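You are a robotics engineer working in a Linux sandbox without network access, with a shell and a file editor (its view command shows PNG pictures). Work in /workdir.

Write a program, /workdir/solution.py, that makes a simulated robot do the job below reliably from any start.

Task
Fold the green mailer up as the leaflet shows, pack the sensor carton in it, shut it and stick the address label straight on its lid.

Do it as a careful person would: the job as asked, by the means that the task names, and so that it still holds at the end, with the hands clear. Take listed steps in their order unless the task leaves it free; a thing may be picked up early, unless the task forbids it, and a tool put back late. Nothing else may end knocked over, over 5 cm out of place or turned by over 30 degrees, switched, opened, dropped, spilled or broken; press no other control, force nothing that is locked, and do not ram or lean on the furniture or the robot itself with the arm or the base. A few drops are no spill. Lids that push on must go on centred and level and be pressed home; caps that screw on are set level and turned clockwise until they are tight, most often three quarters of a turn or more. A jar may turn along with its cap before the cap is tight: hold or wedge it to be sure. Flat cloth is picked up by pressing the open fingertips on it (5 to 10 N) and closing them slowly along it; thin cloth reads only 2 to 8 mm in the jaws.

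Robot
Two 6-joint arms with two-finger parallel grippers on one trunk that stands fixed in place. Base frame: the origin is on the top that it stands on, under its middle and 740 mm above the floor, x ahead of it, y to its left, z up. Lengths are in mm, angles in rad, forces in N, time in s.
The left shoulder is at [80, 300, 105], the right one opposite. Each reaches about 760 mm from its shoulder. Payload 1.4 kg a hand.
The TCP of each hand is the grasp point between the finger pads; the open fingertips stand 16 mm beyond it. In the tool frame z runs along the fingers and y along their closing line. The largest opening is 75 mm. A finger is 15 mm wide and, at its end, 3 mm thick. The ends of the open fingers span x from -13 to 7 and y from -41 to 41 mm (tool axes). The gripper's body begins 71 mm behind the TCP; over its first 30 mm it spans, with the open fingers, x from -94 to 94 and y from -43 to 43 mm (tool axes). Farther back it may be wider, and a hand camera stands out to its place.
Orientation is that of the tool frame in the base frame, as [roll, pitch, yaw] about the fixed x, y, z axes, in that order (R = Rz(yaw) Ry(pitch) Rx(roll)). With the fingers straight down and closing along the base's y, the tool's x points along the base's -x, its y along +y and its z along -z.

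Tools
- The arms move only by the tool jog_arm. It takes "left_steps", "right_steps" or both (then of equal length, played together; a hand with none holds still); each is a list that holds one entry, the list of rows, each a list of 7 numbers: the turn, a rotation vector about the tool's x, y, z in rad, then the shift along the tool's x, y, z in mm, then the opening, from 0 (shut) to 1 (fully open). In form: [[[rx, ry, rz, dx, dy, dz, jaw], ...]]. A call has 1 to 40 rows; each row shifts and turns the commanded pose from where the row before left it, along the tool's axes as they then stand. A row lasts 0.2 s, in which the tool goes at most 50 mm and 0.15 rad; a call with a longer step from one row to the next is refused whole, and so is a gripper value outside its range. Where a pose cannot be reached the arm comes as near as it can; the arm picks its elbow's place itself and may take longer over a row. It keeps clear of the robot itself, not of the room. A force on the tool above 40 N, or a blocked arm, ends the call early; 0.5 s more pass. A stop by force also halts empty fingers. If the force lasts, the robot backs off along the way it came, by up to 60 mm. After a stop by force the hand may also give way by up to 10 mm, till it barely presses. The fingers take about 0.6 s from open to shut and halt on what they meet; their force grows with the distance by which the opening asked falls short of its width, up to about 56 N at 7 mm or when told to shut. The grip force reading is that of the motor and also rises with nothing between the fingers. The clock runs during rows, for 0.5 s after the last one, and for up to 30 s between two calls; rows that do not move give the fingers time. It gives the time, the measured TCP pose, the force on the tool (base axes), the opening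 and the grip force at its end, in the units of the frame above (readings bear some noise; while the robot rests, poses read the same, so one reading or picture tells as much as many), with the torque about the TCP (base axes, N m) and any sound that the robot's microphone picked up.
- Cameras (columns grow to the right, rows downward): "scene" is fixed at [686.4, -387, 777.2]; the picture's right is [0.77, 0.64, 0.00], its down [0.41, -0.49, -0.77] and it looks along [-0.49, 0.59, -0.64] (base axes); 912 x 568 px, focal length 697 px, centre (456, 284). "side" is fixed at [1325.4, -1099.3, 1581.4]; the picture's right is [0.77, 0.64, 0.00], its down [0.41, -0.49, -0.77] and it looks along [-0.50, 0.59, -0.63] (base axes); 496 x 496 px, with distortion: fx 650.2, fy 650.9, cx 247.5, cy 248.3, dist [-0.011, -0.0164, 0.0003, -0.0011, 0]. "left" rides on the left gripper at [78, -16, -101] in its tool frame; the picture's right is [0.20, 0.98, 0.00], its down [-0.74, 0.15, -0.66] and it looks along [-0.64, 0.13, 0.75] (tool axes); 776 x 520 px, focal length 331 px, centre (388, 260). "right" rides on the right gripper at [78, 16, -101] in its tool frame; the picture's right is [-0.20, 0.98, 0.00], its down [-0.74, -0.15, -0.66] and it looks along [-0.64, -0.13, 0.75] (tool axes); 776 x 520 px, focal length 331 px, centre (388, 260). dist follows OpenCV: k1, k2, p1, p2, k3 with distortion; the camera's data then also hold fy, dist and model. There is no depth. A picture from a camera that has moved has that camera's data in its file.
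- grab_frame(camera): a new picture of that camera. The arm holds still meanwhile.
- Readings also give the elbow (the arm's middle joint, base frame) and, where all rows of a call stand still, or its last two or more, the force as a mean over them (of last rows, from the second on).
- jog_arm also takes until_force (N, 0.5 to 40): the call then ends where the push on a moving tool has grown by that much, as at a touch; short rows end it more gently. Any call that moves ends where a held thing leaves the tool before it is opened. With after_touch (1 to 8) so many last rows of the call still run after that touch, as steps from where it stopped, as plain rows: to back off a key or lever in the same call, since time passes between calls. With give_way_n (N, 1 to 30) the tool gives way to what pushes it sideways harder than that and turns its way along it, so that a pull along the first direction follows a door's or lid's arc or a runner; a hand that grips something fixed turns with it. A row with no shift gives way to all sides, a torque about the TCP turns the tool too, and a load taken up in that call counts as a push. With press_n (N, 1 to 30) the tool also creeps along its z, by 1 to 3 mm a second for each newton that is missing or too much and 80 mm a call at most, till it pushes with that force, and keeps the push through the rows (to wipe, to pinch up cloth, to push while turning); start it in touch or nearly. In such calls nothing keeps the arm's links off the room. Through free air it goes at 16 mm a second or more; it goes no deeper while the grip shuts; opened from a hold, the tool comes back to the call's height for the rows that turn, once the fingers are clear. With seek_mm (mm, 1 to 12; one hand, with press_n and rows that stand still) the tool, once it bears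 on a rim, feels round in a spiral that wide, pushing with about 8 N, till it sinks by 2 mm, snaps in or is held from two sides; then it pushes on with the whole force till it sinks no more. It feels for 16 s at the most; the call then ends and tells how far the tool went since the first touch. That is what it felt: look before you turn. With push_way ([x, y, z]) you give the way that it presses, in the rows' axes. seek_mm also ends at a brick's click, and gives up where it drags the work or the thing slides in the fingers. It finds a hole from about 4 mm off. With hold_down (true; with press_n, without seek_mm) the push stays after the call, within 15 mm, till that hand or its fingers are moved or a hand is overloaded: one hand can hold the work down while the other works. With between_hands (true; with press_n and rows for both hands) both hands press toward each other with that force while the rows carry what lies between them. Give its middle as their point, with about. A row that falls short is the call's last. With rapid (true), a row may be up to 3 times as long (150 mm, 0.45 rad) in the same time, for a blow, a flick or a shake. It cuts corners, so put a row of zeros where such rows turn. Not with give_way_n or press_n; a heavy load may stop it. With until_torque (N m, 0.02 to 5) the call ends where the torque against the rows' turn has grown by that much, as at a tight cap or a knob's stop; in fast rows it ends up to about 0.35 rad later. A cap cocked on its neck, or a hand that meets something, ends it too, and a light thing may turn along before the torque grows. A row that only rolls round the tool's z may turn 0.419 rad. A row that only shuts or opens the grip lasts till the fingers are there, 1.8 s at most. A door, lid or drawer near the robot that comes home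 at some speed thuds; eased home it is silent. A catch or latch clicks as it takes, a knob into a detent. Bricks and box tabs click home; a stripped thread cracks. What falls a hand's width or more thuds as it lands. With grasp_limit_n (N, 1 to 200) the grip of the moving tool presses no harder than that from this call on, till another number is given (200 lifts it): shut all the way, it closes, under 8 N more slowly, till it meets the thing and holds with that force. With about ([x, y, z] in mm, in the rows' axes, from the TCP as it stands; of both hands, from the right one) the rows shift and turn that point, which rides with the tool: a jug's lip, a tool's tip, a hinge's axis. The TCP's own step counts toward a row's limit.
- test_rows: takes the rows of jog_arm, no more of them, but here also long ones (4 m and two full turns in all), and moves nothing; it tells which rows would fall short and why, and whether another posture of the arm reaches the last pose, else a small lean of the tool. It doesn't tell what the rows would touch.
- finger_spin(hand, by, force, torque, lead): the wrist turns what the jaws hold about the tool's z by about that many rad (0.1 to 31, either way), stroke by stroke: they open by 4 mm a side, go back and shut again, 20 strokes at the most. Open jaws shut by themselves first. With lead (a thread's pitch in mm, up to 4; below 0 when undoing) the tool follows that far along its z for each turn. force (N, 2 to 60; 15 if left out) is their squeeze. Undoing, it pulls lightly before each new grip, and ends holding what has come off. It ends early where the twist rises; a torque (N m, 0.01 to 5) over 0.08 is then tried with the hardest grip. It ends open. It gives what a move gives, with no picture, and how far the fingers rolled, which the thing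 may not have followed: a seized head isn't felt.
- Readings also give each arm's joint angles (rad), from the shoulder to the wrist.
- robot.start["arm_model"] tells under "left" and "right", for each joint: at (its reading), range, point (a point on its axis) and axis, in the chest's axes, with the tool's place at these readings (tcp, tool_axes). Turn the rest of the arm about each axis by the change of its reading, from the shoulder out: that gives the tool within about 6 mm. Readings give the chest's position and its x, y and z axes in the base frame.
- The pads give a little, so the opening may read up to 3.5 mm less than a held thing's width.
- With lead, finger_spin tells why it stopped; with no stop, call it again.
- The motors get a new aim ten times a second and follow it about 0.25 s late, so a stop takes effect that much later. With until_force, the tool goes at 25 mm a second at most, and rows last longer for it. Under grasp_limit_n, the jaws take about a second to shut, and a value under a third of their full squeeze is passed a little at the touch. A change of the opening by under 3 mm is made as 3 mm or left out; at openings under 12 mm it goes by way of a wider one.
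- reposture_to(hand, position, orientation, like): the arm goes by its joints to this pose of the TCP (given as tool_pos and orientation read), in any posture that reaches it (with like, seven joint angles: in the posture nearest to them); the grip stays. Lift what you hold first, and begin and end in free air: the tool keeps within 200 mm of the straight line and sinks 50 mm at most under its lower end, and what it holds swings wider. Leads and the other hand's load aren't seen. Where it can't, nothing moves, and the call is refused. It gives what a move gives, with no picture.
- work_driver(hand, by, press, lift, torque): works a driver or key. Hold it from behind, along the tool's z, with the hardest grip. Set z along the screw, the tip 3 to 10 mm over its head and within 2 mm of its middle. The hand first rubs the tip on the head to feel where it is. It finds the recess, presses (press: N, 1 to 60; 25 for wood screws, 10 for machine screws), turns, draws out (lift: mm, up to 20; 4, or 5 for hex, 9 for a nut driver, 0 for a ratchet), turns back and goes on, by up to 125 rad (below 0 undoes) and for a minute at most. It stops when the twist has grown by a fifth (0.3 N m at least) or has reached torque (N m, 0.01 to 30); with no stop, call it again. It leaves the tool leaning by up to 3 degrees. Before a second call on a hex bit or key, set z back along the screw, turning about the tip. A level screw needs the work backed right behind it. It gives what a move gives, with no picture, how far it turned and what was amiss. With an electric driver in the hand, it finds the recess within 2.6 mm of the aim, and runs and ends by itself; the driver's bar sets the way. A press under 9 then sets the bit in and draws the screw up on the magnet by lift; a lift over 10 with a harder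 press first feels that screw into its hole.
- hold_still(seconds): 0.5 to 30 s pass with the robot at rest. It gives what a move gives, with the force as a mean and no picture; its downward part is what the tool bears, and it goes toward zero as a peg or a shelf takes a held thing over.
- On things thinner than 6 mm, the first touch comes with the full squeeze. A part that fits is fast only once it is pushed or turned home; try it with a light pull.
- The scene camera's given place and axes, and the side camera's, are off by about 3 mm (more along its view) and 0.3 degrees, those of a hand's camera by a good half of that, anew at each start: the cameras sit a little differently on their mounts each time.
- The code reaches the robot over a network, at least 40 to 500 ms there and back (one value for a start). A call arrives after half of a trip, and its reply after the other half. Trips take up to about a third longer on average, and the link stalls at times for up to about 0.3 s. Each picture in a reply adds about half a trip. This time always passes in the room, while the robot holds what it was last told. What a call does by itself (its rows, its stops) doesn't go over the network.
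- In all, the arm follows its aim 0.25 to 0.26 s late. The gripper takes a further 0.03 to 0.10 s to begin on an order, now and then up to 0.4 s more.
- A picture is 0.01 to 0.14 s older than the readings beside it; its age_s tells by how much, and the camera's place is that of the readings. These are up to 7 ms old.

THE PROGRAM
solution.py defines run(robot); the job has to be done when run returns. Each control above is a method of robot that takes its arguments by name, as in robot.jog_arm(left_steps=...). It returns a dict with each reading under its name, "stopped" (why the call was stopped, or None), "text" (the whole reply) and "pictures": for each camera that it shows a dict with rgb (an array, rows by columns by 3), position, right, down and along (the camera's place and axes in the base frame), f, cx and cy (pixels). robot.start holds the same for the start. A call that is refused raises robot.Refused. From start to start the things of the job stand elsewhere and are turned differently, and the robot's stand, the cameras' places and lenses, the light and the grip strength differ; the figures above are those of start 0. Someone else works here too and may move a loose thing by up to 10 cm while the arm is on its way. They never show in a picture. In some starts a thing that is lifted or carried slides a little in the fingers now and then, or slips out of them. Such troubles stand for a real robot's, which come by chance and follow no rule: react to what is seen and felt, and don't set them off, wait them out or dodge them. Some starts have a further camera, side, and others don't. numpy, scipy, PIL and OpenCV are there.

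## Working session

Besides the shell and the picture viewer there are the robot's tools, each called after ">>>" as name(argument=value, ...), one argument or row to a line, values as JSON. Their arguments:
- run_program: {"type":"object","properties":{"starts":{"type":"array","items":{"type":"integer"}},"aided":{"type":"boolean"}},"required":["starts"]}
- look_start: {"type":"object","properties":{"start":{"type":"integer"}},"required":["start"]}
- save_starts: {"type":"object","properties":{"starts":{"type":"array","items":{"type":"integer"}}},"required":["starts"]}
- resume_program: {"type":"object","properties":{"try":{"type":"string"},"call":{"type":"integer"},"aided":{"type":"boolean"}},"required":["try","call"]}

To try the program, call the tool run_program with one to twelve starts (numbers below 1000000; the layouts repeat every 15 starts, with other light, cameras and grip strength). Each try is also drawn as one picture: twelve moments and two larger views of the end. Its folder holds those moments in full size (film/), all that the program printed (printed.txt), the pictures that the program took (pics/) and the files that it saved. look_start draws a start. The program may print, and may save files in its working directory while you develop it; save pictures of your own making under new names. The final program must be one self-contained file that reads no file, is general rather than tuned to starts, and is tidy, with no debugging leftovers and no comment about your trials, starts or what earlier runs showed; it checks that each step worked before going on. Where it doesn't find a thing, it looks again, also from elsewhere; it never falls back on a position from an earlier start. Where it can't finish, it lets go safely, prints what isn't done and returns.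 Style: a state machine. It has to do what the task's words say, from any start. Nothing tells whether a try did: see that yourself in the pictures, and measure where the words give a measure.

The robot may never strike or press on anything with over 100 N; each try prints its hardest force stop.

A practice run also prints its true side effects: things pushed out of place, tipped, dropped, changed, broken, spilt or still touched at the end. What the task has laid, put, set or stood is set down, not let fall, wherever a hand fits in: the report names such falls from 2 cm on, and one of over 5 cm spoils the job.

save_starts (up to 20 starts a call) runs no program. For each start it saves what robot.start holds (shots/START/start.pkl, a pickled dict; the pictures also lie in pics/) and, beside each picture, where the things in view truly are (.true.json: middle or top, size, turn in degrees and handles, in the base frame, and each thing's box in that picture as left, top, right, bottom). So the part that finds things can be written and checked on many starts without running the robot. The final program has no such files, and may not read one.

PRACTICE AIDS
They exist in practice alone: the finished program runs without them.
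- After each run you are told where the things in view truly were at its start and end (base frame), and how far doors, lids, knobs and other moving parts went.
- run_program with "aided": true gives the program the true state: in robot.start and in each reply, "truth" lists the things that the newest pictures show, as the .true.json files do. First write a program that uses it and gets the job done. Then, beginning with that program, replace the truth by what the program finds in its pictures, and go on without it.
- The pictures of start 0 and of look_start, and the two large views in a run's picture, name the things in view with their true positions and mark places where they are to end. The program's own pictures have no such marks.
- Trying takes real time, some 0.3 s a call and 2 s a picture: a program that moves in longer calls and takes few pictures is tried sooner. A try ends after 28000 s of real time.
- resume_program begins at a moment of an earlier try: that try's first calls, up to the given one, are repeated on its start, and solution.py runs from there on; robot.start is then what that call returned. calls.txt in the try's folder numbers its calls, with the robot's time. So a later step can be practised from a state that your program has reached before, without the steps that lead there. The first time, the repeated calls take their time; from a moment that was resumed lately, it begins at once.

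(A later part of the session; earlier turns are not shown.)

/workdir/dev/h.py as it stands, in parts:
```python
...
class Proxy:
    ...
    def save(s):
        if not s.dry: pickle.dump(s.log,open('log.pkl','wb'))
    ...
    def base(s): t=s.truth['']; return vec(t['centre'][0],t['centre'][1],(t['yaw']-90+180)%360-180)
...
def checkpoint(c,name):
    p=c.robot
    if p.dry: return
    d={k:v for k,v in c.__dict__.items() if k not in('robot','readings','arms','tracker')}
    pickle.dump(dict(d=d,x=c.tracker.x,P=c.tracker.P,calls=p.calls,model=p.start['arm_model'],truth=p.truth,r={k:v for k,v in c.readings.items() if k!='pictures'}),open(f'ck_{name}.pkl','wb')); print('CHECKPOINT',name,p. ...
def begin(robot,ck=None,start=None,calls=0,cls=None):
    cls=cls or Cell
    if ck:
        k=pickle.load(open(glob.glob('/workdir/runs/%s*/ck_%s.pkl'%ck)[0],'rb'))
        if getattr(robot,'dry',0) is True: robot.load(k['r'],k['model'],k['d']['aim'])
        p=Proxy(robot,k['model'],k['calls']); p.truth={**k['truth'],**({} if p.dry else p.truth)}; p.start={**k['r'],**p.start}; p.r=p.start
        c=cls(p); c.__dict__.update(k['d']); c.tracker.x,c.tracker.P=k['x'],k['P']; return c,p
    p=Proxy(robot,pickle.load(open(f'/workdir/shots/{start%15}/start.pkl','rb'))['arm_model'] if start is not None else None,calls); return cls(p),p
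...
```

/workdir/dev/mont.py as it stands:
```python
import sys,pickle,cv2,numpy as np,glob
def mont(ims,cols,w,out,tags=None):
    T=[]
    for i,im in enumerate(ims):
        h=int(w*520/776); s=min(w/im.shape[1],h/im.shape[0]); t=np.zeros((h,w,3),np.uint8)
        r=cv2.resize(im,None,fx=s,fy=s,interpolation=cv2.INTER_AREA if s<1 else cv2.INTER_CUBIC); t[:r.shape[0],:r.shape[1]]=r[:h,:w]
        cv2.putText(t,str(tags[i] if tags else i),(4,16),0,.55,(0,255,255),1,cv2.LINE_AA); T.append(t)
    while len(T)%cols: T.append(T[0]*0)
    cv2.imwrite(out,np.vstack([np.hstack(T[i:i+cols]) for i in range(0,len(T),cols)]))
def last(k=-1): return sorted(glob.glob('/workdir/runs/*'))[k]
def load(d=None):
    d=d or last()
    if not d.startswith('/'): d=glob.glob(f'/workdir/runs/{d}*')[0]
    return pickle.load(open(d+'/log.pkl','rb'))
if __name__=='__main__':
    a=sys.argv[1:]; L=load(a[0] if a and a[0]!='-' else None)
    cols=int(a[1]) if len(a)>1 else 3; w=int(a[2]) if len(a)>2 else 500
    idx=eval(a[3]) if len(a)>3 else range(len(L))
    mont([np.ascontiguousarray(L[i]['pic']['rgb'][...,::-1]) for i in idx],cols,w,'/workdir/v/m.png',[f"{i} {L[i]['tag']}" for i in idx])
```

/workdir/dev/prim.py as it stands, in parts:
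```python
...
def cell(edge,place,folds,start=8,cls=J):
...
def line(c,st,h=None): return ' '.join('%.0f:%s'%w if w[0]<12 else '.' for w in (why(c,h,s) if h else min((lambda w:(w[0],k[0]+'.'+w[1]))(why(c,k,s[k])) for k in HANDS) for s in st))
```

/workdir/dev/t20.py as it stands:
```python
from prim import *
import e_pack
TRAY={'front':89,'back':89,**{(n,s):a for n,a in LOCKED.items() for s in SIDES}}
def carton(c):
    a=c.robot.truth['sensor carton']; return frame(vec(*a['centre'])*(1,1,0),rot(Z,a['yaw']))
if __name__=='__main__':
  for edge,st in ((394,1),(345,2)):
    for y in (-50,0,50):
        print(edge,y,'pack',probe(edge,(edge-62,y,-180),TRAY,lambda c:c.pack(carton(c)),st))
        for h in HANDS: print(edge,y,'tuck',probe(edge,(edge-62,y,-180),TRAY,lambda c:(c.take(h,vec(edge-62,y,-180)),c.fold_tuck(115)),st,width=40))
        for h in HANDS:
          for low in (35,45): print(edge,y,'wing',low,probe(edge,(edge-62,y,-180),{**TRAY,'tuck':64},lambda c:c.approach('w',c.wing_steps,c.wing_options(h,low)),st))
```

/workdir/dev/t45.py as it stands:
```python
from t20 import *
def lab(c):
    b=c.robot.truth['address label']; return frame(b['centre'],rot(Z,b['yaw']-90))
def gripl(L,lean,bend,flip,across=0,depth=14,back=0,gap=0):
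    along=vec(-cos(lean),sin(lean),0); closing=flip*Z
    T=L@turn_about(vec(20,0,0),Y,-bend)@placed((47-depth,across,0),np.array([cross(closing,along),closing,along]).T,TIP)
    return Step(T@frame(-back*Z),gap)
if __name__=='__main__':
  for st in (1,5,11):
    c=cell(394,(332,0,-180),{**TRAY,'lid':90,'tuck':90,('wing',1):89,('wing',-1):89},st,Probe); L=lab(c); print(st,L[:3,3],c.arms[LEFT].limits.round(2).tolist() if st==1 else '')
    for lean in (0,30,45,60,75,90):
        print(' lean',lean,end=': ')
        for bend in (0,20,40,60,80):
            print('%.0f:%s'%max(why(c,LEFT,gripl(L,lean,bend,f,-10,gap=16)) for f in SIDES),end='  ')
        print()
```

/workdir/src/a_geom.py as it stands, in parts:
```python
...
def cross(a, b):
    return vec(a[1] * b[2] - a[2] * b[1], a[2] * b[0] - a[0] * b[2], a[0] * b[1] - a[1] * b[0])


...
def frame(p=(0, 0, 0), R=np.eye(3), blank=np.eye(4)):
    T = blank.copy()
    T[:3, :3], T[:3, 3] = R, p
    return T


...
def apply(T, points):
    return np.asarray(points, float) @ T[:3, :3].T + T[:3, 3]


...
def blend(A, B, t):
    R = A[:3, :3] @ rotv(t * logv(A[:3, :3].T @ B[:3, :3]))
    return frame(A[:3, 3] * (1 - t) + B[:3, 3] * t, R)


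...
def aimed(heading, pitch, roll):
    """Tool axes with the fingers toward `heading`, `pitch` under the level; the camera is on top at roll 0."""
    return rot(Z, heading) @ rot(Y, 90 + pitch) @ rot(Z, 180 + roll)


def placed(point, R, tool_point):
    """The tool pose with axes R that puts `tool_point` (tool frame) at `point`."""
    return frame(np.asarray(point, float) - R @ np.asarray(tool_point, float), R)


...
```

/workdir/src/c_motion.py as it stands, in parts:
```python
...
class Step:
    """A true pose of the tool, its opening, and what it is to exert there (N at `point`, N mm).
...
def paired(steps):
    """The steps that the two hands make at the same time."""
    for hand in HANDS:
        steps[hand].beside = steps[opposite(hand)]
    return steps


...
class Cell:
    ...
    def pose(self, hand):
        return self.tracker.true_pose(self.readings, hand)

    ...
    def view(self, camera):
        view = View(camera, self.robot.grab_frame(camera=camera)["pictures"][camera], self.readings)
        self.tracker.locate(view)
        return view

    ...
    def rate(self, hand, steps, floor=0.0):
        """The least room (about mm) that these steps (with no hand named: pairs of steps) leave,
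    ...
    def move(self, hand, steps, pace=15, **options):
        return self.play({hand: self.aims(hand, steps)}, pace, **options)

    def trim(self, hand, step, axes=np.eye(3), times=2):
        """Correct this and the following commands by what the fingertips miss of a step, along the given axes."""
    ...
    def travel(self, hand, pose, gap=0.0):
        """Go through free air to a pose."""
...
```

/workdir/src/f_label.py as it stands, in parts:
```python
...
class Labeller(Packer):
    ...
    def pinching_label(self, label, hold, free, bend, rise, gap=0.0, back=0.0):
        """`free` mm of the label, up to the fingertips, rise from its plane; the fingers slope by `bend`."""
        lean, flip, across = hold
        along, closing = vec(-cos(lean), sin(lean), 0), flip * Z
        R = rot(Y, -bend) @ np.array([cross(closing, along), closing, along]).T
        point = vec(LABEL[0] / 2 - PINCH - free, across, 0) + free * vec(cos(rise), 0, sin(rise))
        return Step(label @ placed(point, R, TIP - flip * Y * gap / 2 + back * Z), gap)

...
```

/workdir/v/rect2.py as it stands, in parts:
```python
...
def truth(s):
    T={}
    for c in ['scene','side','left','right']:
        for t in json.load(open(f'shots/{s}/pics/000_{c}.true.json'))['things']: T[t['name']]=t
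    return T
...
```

View /workdir/v/m.png

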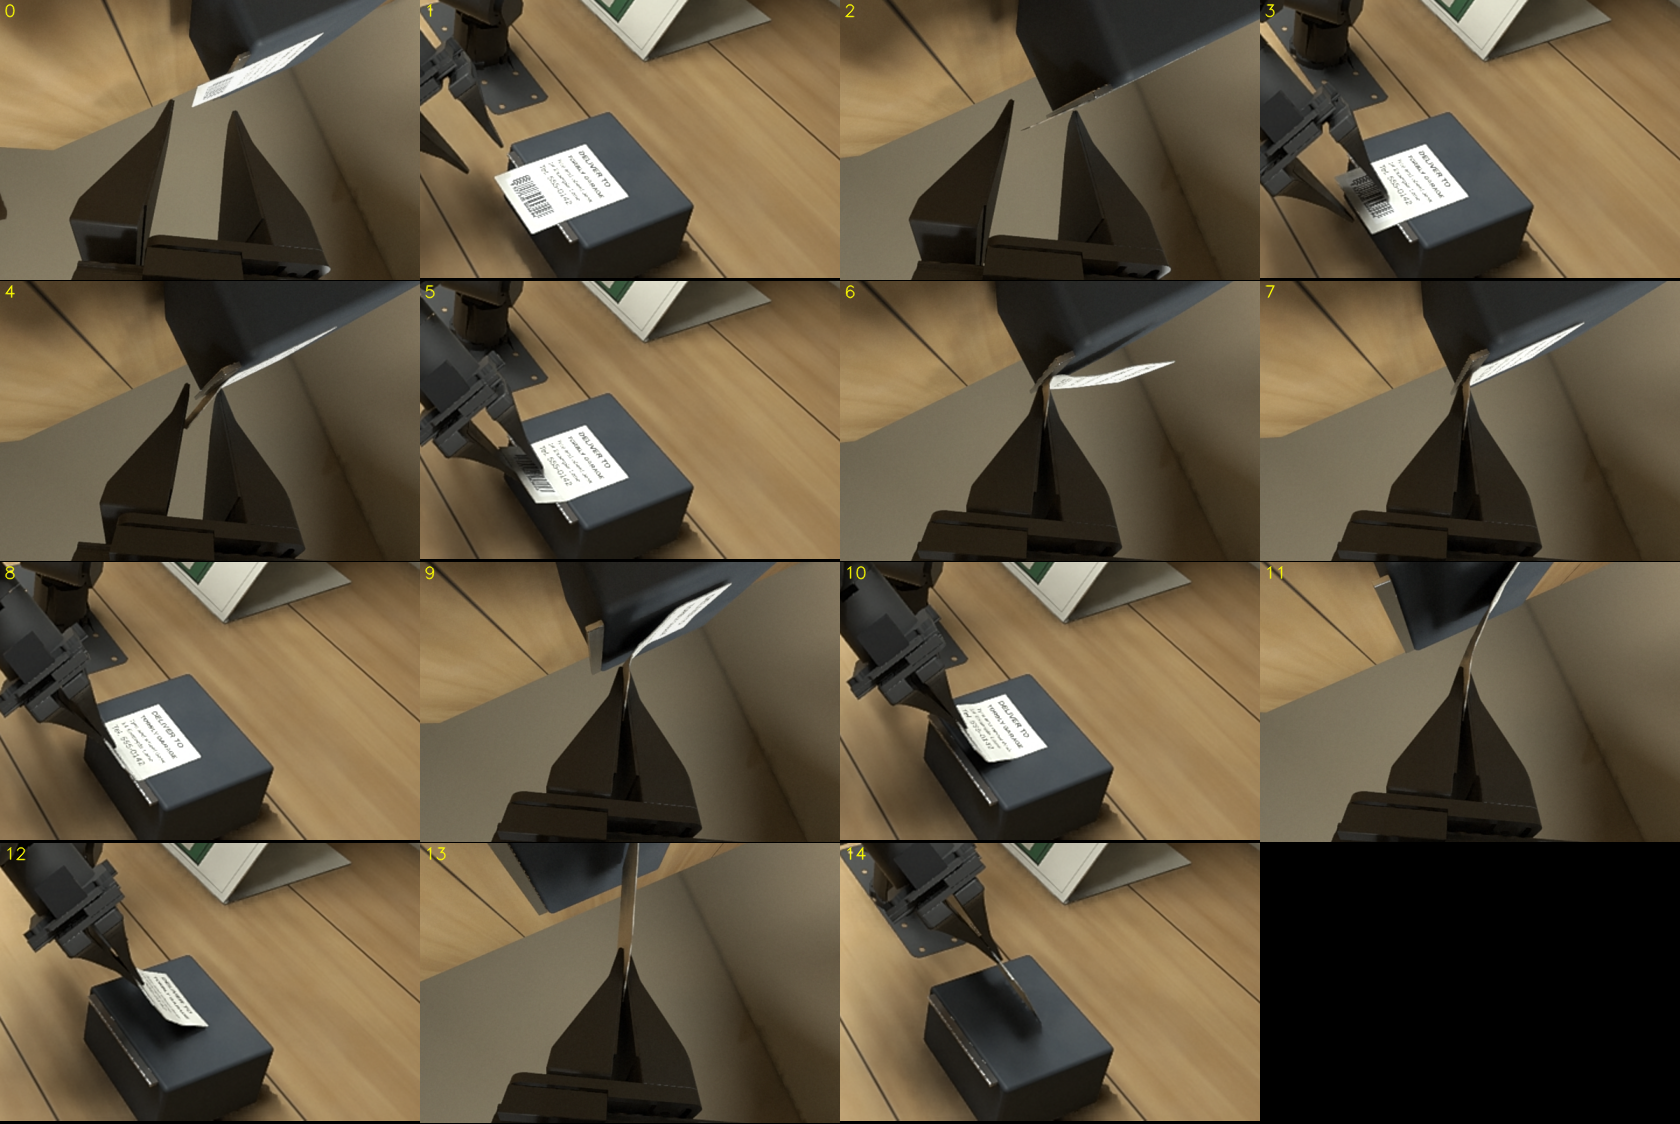

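```bash
cd /workdir/dev; cat > t47.py <<'EOF'
from t45 import *
for edge in (394,345):
  for y in (-80,-40,0,40):
    c=cell(edge,(edge-62 if edge>360 else 300,y,-180),{**TRAY,'lid':90,'tuck':90,('wing',1):89,('wing',-1):89},1,Probe); print(edge,y)
    for lean in (30,45,60):
        G=c.tracker.base()@frame((1,20,59))
        print(' lean',lean,'|'.join(' '.join('%.0f:%s'%why(c,LEFT,c.pinching_label(G,(lean,1,0),free,bend,rise,g)) for free,rise,g in ((30,bend/2,12),(80,bend,0))) for bend in (10,20,30,45)))
EOF
python3 t47.py
```

```text
394 -80
 lean 30 3:rail/carton 8:rail/carton|6:rootB/FR 21:rootB/FR|10:rootB/LI 33:rail/FR|17:rootB/TU 23:robot
 lean 45 -2:rootB/FR 4:rootB/FR|2:rootB/TU 15:rootB/TU|6:rootB/TU 22:j2|13:rootB/LI 34:j2
 lean 60 -6:rootB/FR -2:rootB/FR|-4:rootB/FR 7:rootB/FR|0:rootB/LI 13:rail/FR|7:rootB/LI 24:j2
394 -40
 lean 30 3:rail/carton 8:rootB/FR|6:rootB/FR 18:j2|10:rootB/LI 26:j2|17:rootB/TU 34:robot
 lean 45 -2:rootB/FR 4:rootB/FR|2:rootB/TU 8:j2|6:rootB/TU 14:j2|13:rootB/LI 26:j2
 lean 60 -6:rootB/FR -2:rootB/FR|-4:rootB/FR 1:j2|0:rootB/LI 6:j2|7:rootB/LI 17:j2
394 0
 lean 30 3:rail/carton 4:j2|6:rootB/FR 9:j2|10:rootB/LI 17:j2|17:rootB/TU 31:j2
 lean 45 -4:j2 -4:j2|-2:j2 -1:j2|2:j2 6:j2|12:j2 20:j2
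 lean 60 -10:j3 -9:j2|-8:j2 -7:j2|-4:j2 -1:j2|3:j2 11:j2
394 40
 lean 30 -5:j2 -5:j2|-1:j2 1:j2|5:j2 9:j2|16:j2 24:j2
 lean 45 -13:j2 -13:j2|-10:j2 -9:j2|-5:j2 -1:j2|5:j2 14:j2
 lean 60 -17:j3 -17:j2|-15:j2 -13:j2|-11:j2 -7:j2|-2:j2 6:j2
345 -80
 lean 30 -3:rail/carton 2:robot|6:rootB/FR 18:robot|10:rootB/LI 33:rail/FR|17:rootB/TU 31:robot
 lean 45 -3:robot -1:robot|2:rootB/TU 15:rootB/TU|6:rootB/TU 20:j2|13:rootB/LI 31:j2
 lean 60 -6:rootB/FR -2:rootB/FR|-4:rootB/FR 7:j2|0:rootB/LI 11:j2|7:rootB/LI 20:j2
345 -40
 lean 30 -21:robot -18:robot|6:rootB/FR 10:robot|10:rootB/LI 24:j2|17:rootB/TU 37:j2
 lean 45 -2:rootB/FR 3:j2|2:rootB/TU 6:j2|6:rootB/TU 12:j2|13:rootB/LI 23:j2
 lean 60 -6:rootB/FR -4:j2|-4:rootB/FR -2:j2|-0:j2 3:j2|6:j2 13:j2
345 0
 lean 30 -10:robot -7:robot|6:rootB/FR 8:j2|10:rootB/LI 16:j2|17:rootB/TU 29:j2
 lean 45 -7:j2 -7:j2|-4:j2 -3:j2|0:j2 4:j2|9:j2 17:j2
 lean 60 -13:j3 -13:j2|-11:j2 -10:j2|-8:j2 -4:j2|-1:j2 7:j2
345 40
 lean 30 -6:j2 -6:j2|-2:j2 -0:j2|4:j2 8:j2|14:j2 22:j2
 lean 45 -15:j2 -15:j2|-13:j2 -11:j2|-8:j2 -3:j2|2:j2 11:j2
 lean 60 -23:j3 -21:j2|-19:j2 -17:j2|-15:j2 -11:j2|-7:j2 2:j2
```

```bash
cd /workdir; cat > src/f_label.py <<'EOF'
from e_pack import *


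# ---------------------------------------------------------------- the label
# Label frame: origin in its middle, x toward the end that juts over the feeder, z out of the printed face.

LABEL = vec(94, 62)
JUTS = 27      # mm of the label that are clear of the feeder
PINCH = 14     # mm from its end at which the fingertips take it
ON_LID = frame((1, 20, 60))


class Labeller(Packer):
    """Ways to take the label from its feeder and to stick it on the lid."""

    def pinching_label(self, label, hold, free, bend, rise, gap=0.0, back=0.0):
        """`free` mm of the label, up to the fingertips, rise from its plane; the fingers slope by `bend`."""
        lean, across = hold
        along = vec(-cos(lean), sin(lean), 0)
        R = rot(Y, -bend) @ np.array([cross(Z, along), Z, along]).T
        point = vec(LABEL[0] / 2 - PINCH - free, across, 0) + free * vec(cos(rise), 0, sin(rise))
        return Step(label @ placed(point, R, TIP - Y * gap / 2 + back * Z), gap)

    def peeling_steps(self, label, hold, bend):
        slope = vec(cos(bend), 0, sin(bend))

        def under(rise, gap, slack=0.0, back=0.0):
            step = self.pinching_label(label, hold, 0, bend, 0, gap, back)
            end = (JUTS - 3) * vec(cos(rise) - 1, 0, sin(rise)) + PINCH * (X - slope) + slack * cross(Y, slope)
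            step.pose = frame(label[:3, :3] @ end) @ step.pose
            return step

        return [under(0, 58, 9, 50), under(0, 58, 9), under(0, 48), under(bend / 3, 30), under(0.7 * bend, 16),
                under(0.7 * bend, 0), *(self.pinching_label(label, hold, free, bend, bend) for free in (40, 80, 130))]

    def laying_steps(self, hold, bend):
        goal = self.tracker.base() @ ON_LID
        steps = [self.pinching_label(frame(height * Z) @ goal, hold, free, bend, rise) for height, free, rise
                 in ((30, 80, bend), (6, 80, bend), (0, 80, bend), (0, 78, 0.7 * bend), (0, 70, 0.45 * bend),
                     (0, 42, 0.42 * bend))]
        return steps + [self.pinching_label(goal, hold, 42, bend, 0.42 * bend, 14, back) for back in (0, 45)]

    def dabbing(self, spot, heading, pitch, roll, height, push=0.0, gap=0.0):
        goal = self.tracker.base() @ ON_LID
        point = apply(goal, (*spot, height + 3 * cos(pitch)))
        return Step(placed(point, goal[:3, :3] @ aimed(heading, pitch, roll), TIP), gap, -push * Z, touch=["lid"])
EOF
cd dev; cat > t48.py <<'EOF'
from t45 import *
for edge in (394,345):
  for y in (-40,40):
    c=cell(edge,(edge-62 if edge>360 else 300,y,-180),{**TRAY,'lid':90,'tuck':90,('wing',1):89,('wing',-1):89},1,Probe); print(edge,y); c.things.pop('carton')
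    for bend in (30,40):
        st=c.laying_steps((30,0),bend); print(' ',bend,line(c,st,LEFT))
        res=[]
        for hd,pi,ro in product((-150,-120,-90,-60),(45,60,75,90),(0,90,-90,180,135,-135)):
            pr=[paired({LEFT:s,RIGHT:c.dabbing((-8,5),hd,pi,ro,0)}) for s in st[-3:]]
            res.append((c.rate(None,pr,-50),hd,pi,ro))
        print('    ',[(round(r[0]),)+r[1:] for r in sorted(res)[::-1][:6] if r[0]>-99])
EOF
python3 t48.py
```

```text
394 -40
  30 . . . . . . . .
     [(10, -60, 45, -135), (10, -60, 60, -135), (7, -90, 45, -135), (7, -60, 60, 0), (7, -60, 60, -90), (7, -60, 45, -90)]
  40 . . . . . . . .
     [(10, -60, 45, -135), (7, -60, 45, -90), (6, -60, 60, 0), (6, -60, 60, -90), (6, -60, 60, -135), (6, -60, 75, 0)]
394 40
  30 . 10:j2 9:j2 7:j2 6:j2 5:j2 6:j2 3:j2
     [(3, -60, 90, 0), (3, -60, 75, 0), (3, -60, 75, -135), (3, -60, 60, 0), (3, -60, 60, -90), (3, -60, 60, -135)]
  40 . . . . . 12:j2 . 12:j2
     [(10, -60, 45, -135), (7, -60, 45, -90), (6, -60, 60, 0), (6, -60, 60, -90), (6, -60, 60, -135), (6, -60, 75, 0)]
345 -40
  30 . . . . . . . -6:robot
     [(-7, -60, 90, 0), (-7, -60, 90, -90), (-7, -60, 90, -135), (-7, -60, 75, 0), (-7, -60, 75, -90), (-7, -60, 75, -135)]
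  40 . . . . . . . .
     [(10, -60, 45, -135), (7, -60, 45, -90), (6, -60, 60, 0), (6, -60, 60, -90), (6, -60, 60, -135), (6, -60, 75, 0)]
345 40
  30 . 9:j2 8:j2 6:j2 4:j2 3:j2 4:j2 3:j2
     [(3, -60, 90, 0), (3, -60, 75, 0), (3, -60, 75, -135), (3, -60, 60, 0), (3, -60, 60, -90), (3, -60, 60, -135)]
  40 . . . . 12:j2 10:j2 11:j2 11:j2
     [(10, -60, 45, -135), (7, -60, 45, -90), (6, -60, 60, 0), (6, -60, 60, -90), (6, -60, 60, -135), (6, -60, 75, 0)]
```

```bash
cd /workdir/dev; cat > exp.py <<'EOF'
from dj import *
from f_label import *
CK=('053_start1','near')
def lt(c,tag,h=LEFT):
    t=c.robot.truth['address label']; B=inv(frame((*c.robot.base()[:2],0),rot(Z,c.robot.base()[2]))); print('  L',tag,apply(B,t['centre']),t['yaw'],t['tilt'],t.get('foot_top_z'),'tip',apply(B@c.pose(h),TIP),vec(*c.readings[h+'_contact_force']).round(),c.gap(h),c.robot.base())
def go(c,p):
    b=p.truth['address label']; L=frame(b['centre'],rot(Z,b['yaw']-90)); hold=(30,0)
    st=c.peeling_steps(L,hold,60)
    c.move(LEFT,st[:1]); c.trim(LEFT,st[0]); c.view(LEFT); lt(c,'near')
    c.move(LEFT,st[1:2],10); c.trim(LEFT,st[1]); c.view(LEFT); lt(c,'under')
    c.move(LEFT,st[2:5],4); c.view(LEFT); lt(c,'scooped')
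    c.move(LEFT,st[5:6],4,grasp_limit_n=20); c.view(LEFT); lt(c,'shut')
    c.move(LEFT,st[6:],8); c.view(LEFT); c.view('scene'); lt(c,'peel')
    st=c.laying_steps(hold,40)
    c.travel(LEFT,frame(50*Z)@st[0].pose,0); c.move(LEFT,st[:1]); c.trim(LEFT,st[0]); c.view(LEFT); c.view('scene'); lt(c,'over'); checkpoint(c,'over')
    c.move(LEFT,st[1:2],6); c.trim(LEFT,st[1]); lt(c,'low')
    for s in st[2:6]:
        c.move(LEFT,[s],4); c.view('scene'); lt(c,'lay')
    c.view(LEFT)
    c.holding[LEFT]=(c.aim[LEFT],14)
    dab=partial(c.dabbing,(-12,6),-60,50,-135)
    c.travel(RIGHT,dab(40).pose); c.trim(RIGHT,dab(40)); c.view(RIGHT); c.move(RIGHT,[dab(4),dab(-2,2),dab(-2,2),dab(0,10)],8); c.view('scene'); lt(c,'pressed',RIGHT); checkpoint(c,'laid')
    del c.holding[LEFT]
    c.move(LEFT,[st[6]]*3); c.view(LEFT); c.view('scene'); lt(c,'open')
    for t in (.3,.6,1): c.move(LEFT,[Step(blend(st[6].pose,st[7].pose,t),14)],4); c.view(LEFT); lt(c,'back')
    c.view('scene'); c.view(RIGHT); checkpoint(c,'off')
def run(robot):
    c,p=begin(robot,ck=CK,cls=J)
    try: go(c,p)
    finally: p.save()
EOF
python3 dry.py 053 | tail -3
```

```text
  L back [ 137.7 -526.    75. ] 91.0 0 [74.0, 76.0] tip [44.7  7.2 92.5] [ 1.  1. -1.] 14.0 [ 307.   42. -175.]
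  L back [ 137.7 -526.    75. ] 91.0 0 [74.0, 76.0] tip [ 56.7  -1.7 102.5] [ 1.  1. -1.] 14.0 [ 307.   42. -175.]
dry ok, robot s 35.6 cpu 0.4
```

>>> resume_program(
  try="053_start1",
  call=389,
  aided=true,
)

```text
start 1: the program ran to its end; ended at 1055 s after 49 calls; force stops 0; side effects: post label is still touched; picture: runs/054_start1/film.png
truly, at the start (base frame, mm): green mailer middle [199.0, 242.0, 2.0], turned 103.0 degrees; sensor carton middle [136.0, -116.0, 16.0], turned 91.0 degrees; green mailer inside top [195.0, 241.0, 3.0], turned 103.0 degrees; address label middle [124.0, 554.0, 75.0], turned 91.0 degrees; green mailer front wall middle [282.0, 262.0, 2.0], turned to 0.0 degrees (shut 90.0, open 0.0); green mailer right front ear middle [256.0, 368.0, 2.0], turned to -0.0 degrees (shut 90.0, open 0.0); green mailer left front ear middle [307.0, 154.0, 2.0], turned to -0.0 degrees (shut 90.0, open 0.0); green mailer right outer wall middle [172.0, 356.0, 2.0], turned to -0.0 degrees (shut 90.0, open 0.0); green mailer left outer wall middle [226.0, 127.0, 2.0], turned to -0.0 degrees (shut 90.0, open 0.0); green mailer right wall top middle [164.0, 388.0, 2.0], turned to 0.0 degrees (shut 90.0, open 0.0); green mailer left wall top middle [234.0, 96.0, 2.0], turned to 0.0 degrees (shut 90.0, open 0.0); green mailer right inner wall middle [157.0, 418.0, 2.0], turned to 0.0 degrees (shut 90.0, open 0.0); green mailer left inner wall middle [241.0, 65.0, 2.0], turned to 0.0 degrees (shut 90.0, open 0.0); green mailer back wall middle [116.0, 222.0, 2.0], turned to -0.0 degrees (shut 90.0, open 0.0); green mailer right back ear middle [92.0, 329.0, 2.0], turned to 0.0 degrees (shut 90.0, open 0.0); green mailer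 left back ear middle [143.0, 115.0, 2.0], turned to 0.0 degrees (shut 90.0, open 0.0)
truly, at the end (base frame, mm): address label middle [300.0, 20.0, 61.0], turned -87.0 degrees; green mailer lid middle [307.0, 42.0, 57.0], turned to 91.1 degrees (shut 90.0, open 0.0); green mailer right wall top middle [315.0, -43.0, 59.0], turned to 93.2 degrees (shut 90.0, open 0.0); green mailer right lid wing middle [314.0, -35.0, 36.0], turned to 88.7 degrees (shut 90.0, open 0.0); green mailer right inner wall middle [314.0, -39.0, 31.0], turned to 86.2 degrees (shut 90.0, open 0.0); green mailer back wall middle [363.0, 47.0, 31.0], turned to 91.3 degrees (shut 90.0, open 0.0); green mailer right outer wall middle [315.0, -46.0, 31.0], turned to 89.5 degrees (shut 90.0, open 0.0); green mailer front wall middle [250.0, 37.0, 30.0], turned to 89.1 degrees (shut 90.0, open 0.0); green mailer tuck flap middle [253.0, 37.0, 29.0], turned to 88.7 degrees (shut 90.0, open 0.0); green mailer left wall top middle [299.0, 127.0, 59.0], turned to 93.7 degrees (shut 90.0, open 0.0); green mailer left lid wing middle [300.0, 119.0, 36.0], turned to 88.9 degrees (shut 90.0, open 0.0); green mailer left inner wall middle [300.0, 123.0, 31.0], turned to 85.6 degrees (shut 90.0, open 0.0); green mailer left outer wall middle [299.0, 130.0, 31.0], turned to 89.5 degrees (shut 90.0, open 0.0); mailer leaflet middle [-196.0, 177.0, 133.0], turned 91.0 degrees
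truly, parts that move: green mailer front wall turns from 90 (shut) to 0 (open) degrees: 0 at the start, 0 to 89.2 on the way, 89.1 at the end; green mailer right front ear turns from 90 (shut) to 0 (open) degrees: -0 at the start, -0 to 89.5 on the way, 89.5 at the end; green mailer left front ear turns from 90 (shut) to 0 (open) degrees: -0 at the start, -0 to 89.5 on the way, 89.5 at the end; green mailer right outer wall turns from 90 (shut) to 0 (open) degrees: -0 at the start, -0 to 89.5 on the way, 89.5 at the end; green mailer left outer wall turns from 90 (shut) to 0 (open) degrees: -0 at the start, -0 to 89.5 on the way, 89.5 at the end; green mailer right wall top turns from 90 (shut) to 0 (open) degrees: 0 at the start, 0 to 93.3 on the way, 93.2 at the end; green mailer left wall top turns from 90 (shut) to 0 (open) degrees: 0 at the start, 0 to 93.7 on the way, 93.7 at the end; green mailer right inner wall turns from 90 (shut) to 0 (open) degrees: 0 at the start, 0 to 86.2 on the way, 86.2 at the end
  L near [ 137.7 -526.    75. ] 91.0 0 [74.0, 76.0] tip [  95.5 -498.1  110.6] [-1.  1. -2.] 58.3 [ 307.   42. -175.]
  L under [ 137.7 -526.    75. ] 91.0 0 [74.0, 76.0] tip [ 114.4 -525.1   72.6] [-0. -0.  0.] 58.3 [ 307.   42. -175.]
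  L scooped [ 139.7 -526.2   83. ] 91.0 1 [75.0, 91.0] tip [ 113.4 -525.4   81. ] [-0.  1. -0.] 18.3 [ 307.   42. -175.]
  L shut [ 144.7 -526.6   89. ] 90.0 1 [75.0, 102.0] tip [ 116.4 -525.3   88.3] [-1. -3.  5.] 0.3 [ 307.   42. -175.]
  L peel [ 176.3 -532.4  151. ] 89.0 65 [108.0, 195.0] tip [ 167.9 -530.1  181.2] [-1. -1. -1.] 0.3 [ 307.   42. -175.]
  L over [ -0.9  24.2 120. ] -87.0 46 [87.0, 154.0] tip [ 15.2  22.2 141.6] [ 0.  0. -0.] 0.3 [ 307.   42. -175.]
CHECKPOINT over 409
  L low [-1.  23.2 96. ] -86.0 46 [63.0, 130.0] tip [ 13.9  20.6 117.4] [ 1. -2.  1.] 0.3 [ 307.   42. -175.]
  L lay [-3.1 22.4 92. ] -86.0 43 [60.0, 124.0] tip [ 14.4  20.6 111.6] [0. 0. 0.] 0.3 [ 307.   42. -175.]
  L lay [ 0.  23.1 85. ] -87.0 30 [60.0, 109.0] tip [24.2 21.6 97.6] [-0.  1.  0.] 0.3 [ 307.   42. -175.]
  L lay [ 3.9 21.7 77. ] -87.0 18 [60.0, 93.0] tip [30.  21.4 81.5] [ 0. -0. -0.] 0.3 [ 307.   42. -175.]
  L lay [ 3.9 21.7 72. ] -87.0 3 [60.0, 84.0] tip [30.8 21.3 72.1] [-0.  0.  1.] 0.3 [ 307.   42. -175.]
  L pressed [ 3.9 21.7 71. ] -87.0 7 [59.0, 84.0] tip [-13.5  27.5  62. ] [ 1.  1. 10.] 0.0 [ 307.   42. -175.]
CHECKPOINT laid 427
  L open [ 5.9 21.6 69. ] -86.0 4 [59.0, 79.0] tip [28.5 20.5 72.9] [-0.  0. -1.] 14.3 [ 307.   42. -175.]
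  L back [ 4.9 21.7 70. ] -86.0 4 [59.0, 82.0] tip [35.5 14.3 81.6] [ 0. -0.  0.] 14.3 [ 307.   42. -175.]
  L back [ 4.9 21.7 71. ] -87.0 4 [59.0, 83.0] tip [45.   8.4 90.1] [-0. -1. -0.] 14.3 [ 307.   42. -175.]
  L back [ 8.9 21.3 61. ] -87.0 4 [59.0, 63.0] tip [55.8 -1.7 99.1] [ 0. -0. -1.] 14.3 [ 307.   42. -175.]
CHECKPOINT off 438
```

```bash
cd /workdir/dev; python3 - <<'EOF'
import mont,cv2,numpy as np
L=mont.load('054'); ims=[]; idx=[1,3,6,7,8,10,11,12,13,14,16,17,18,19,20,21]
print([(i,l['cam']) for i,l in enumerate(L)])
for i in idx:
    l=L[i]; im=l['pic']['rgb'][...,::-1]
    if l['cam']=='scene': im=im[190:430,180:540]
    else: im=im[20:420,100:700]
    ims.append(np.ascontiguousarray(im))
mont.mont(ims,4,420,'/workdir/v/m.png',idx)
EOF
```

```text
[(0, 'left'), (1, 'left'), (2, 'left'), (3, 'left'), (4, 'left'), (5, 'scene'), (6, 'left'), (7, 'scene'), (8, 'scene'), (9, 'scene'), (10, 'scene'), (11, 'scene'), (12, 'left'), (13, 'right'), (14, 'scene'), (15, 'left'), (16, 'scene'), (17, 'left'), (18, 'left'), (19, 'left'), (20, 'scene'), (21, 'right')]
```

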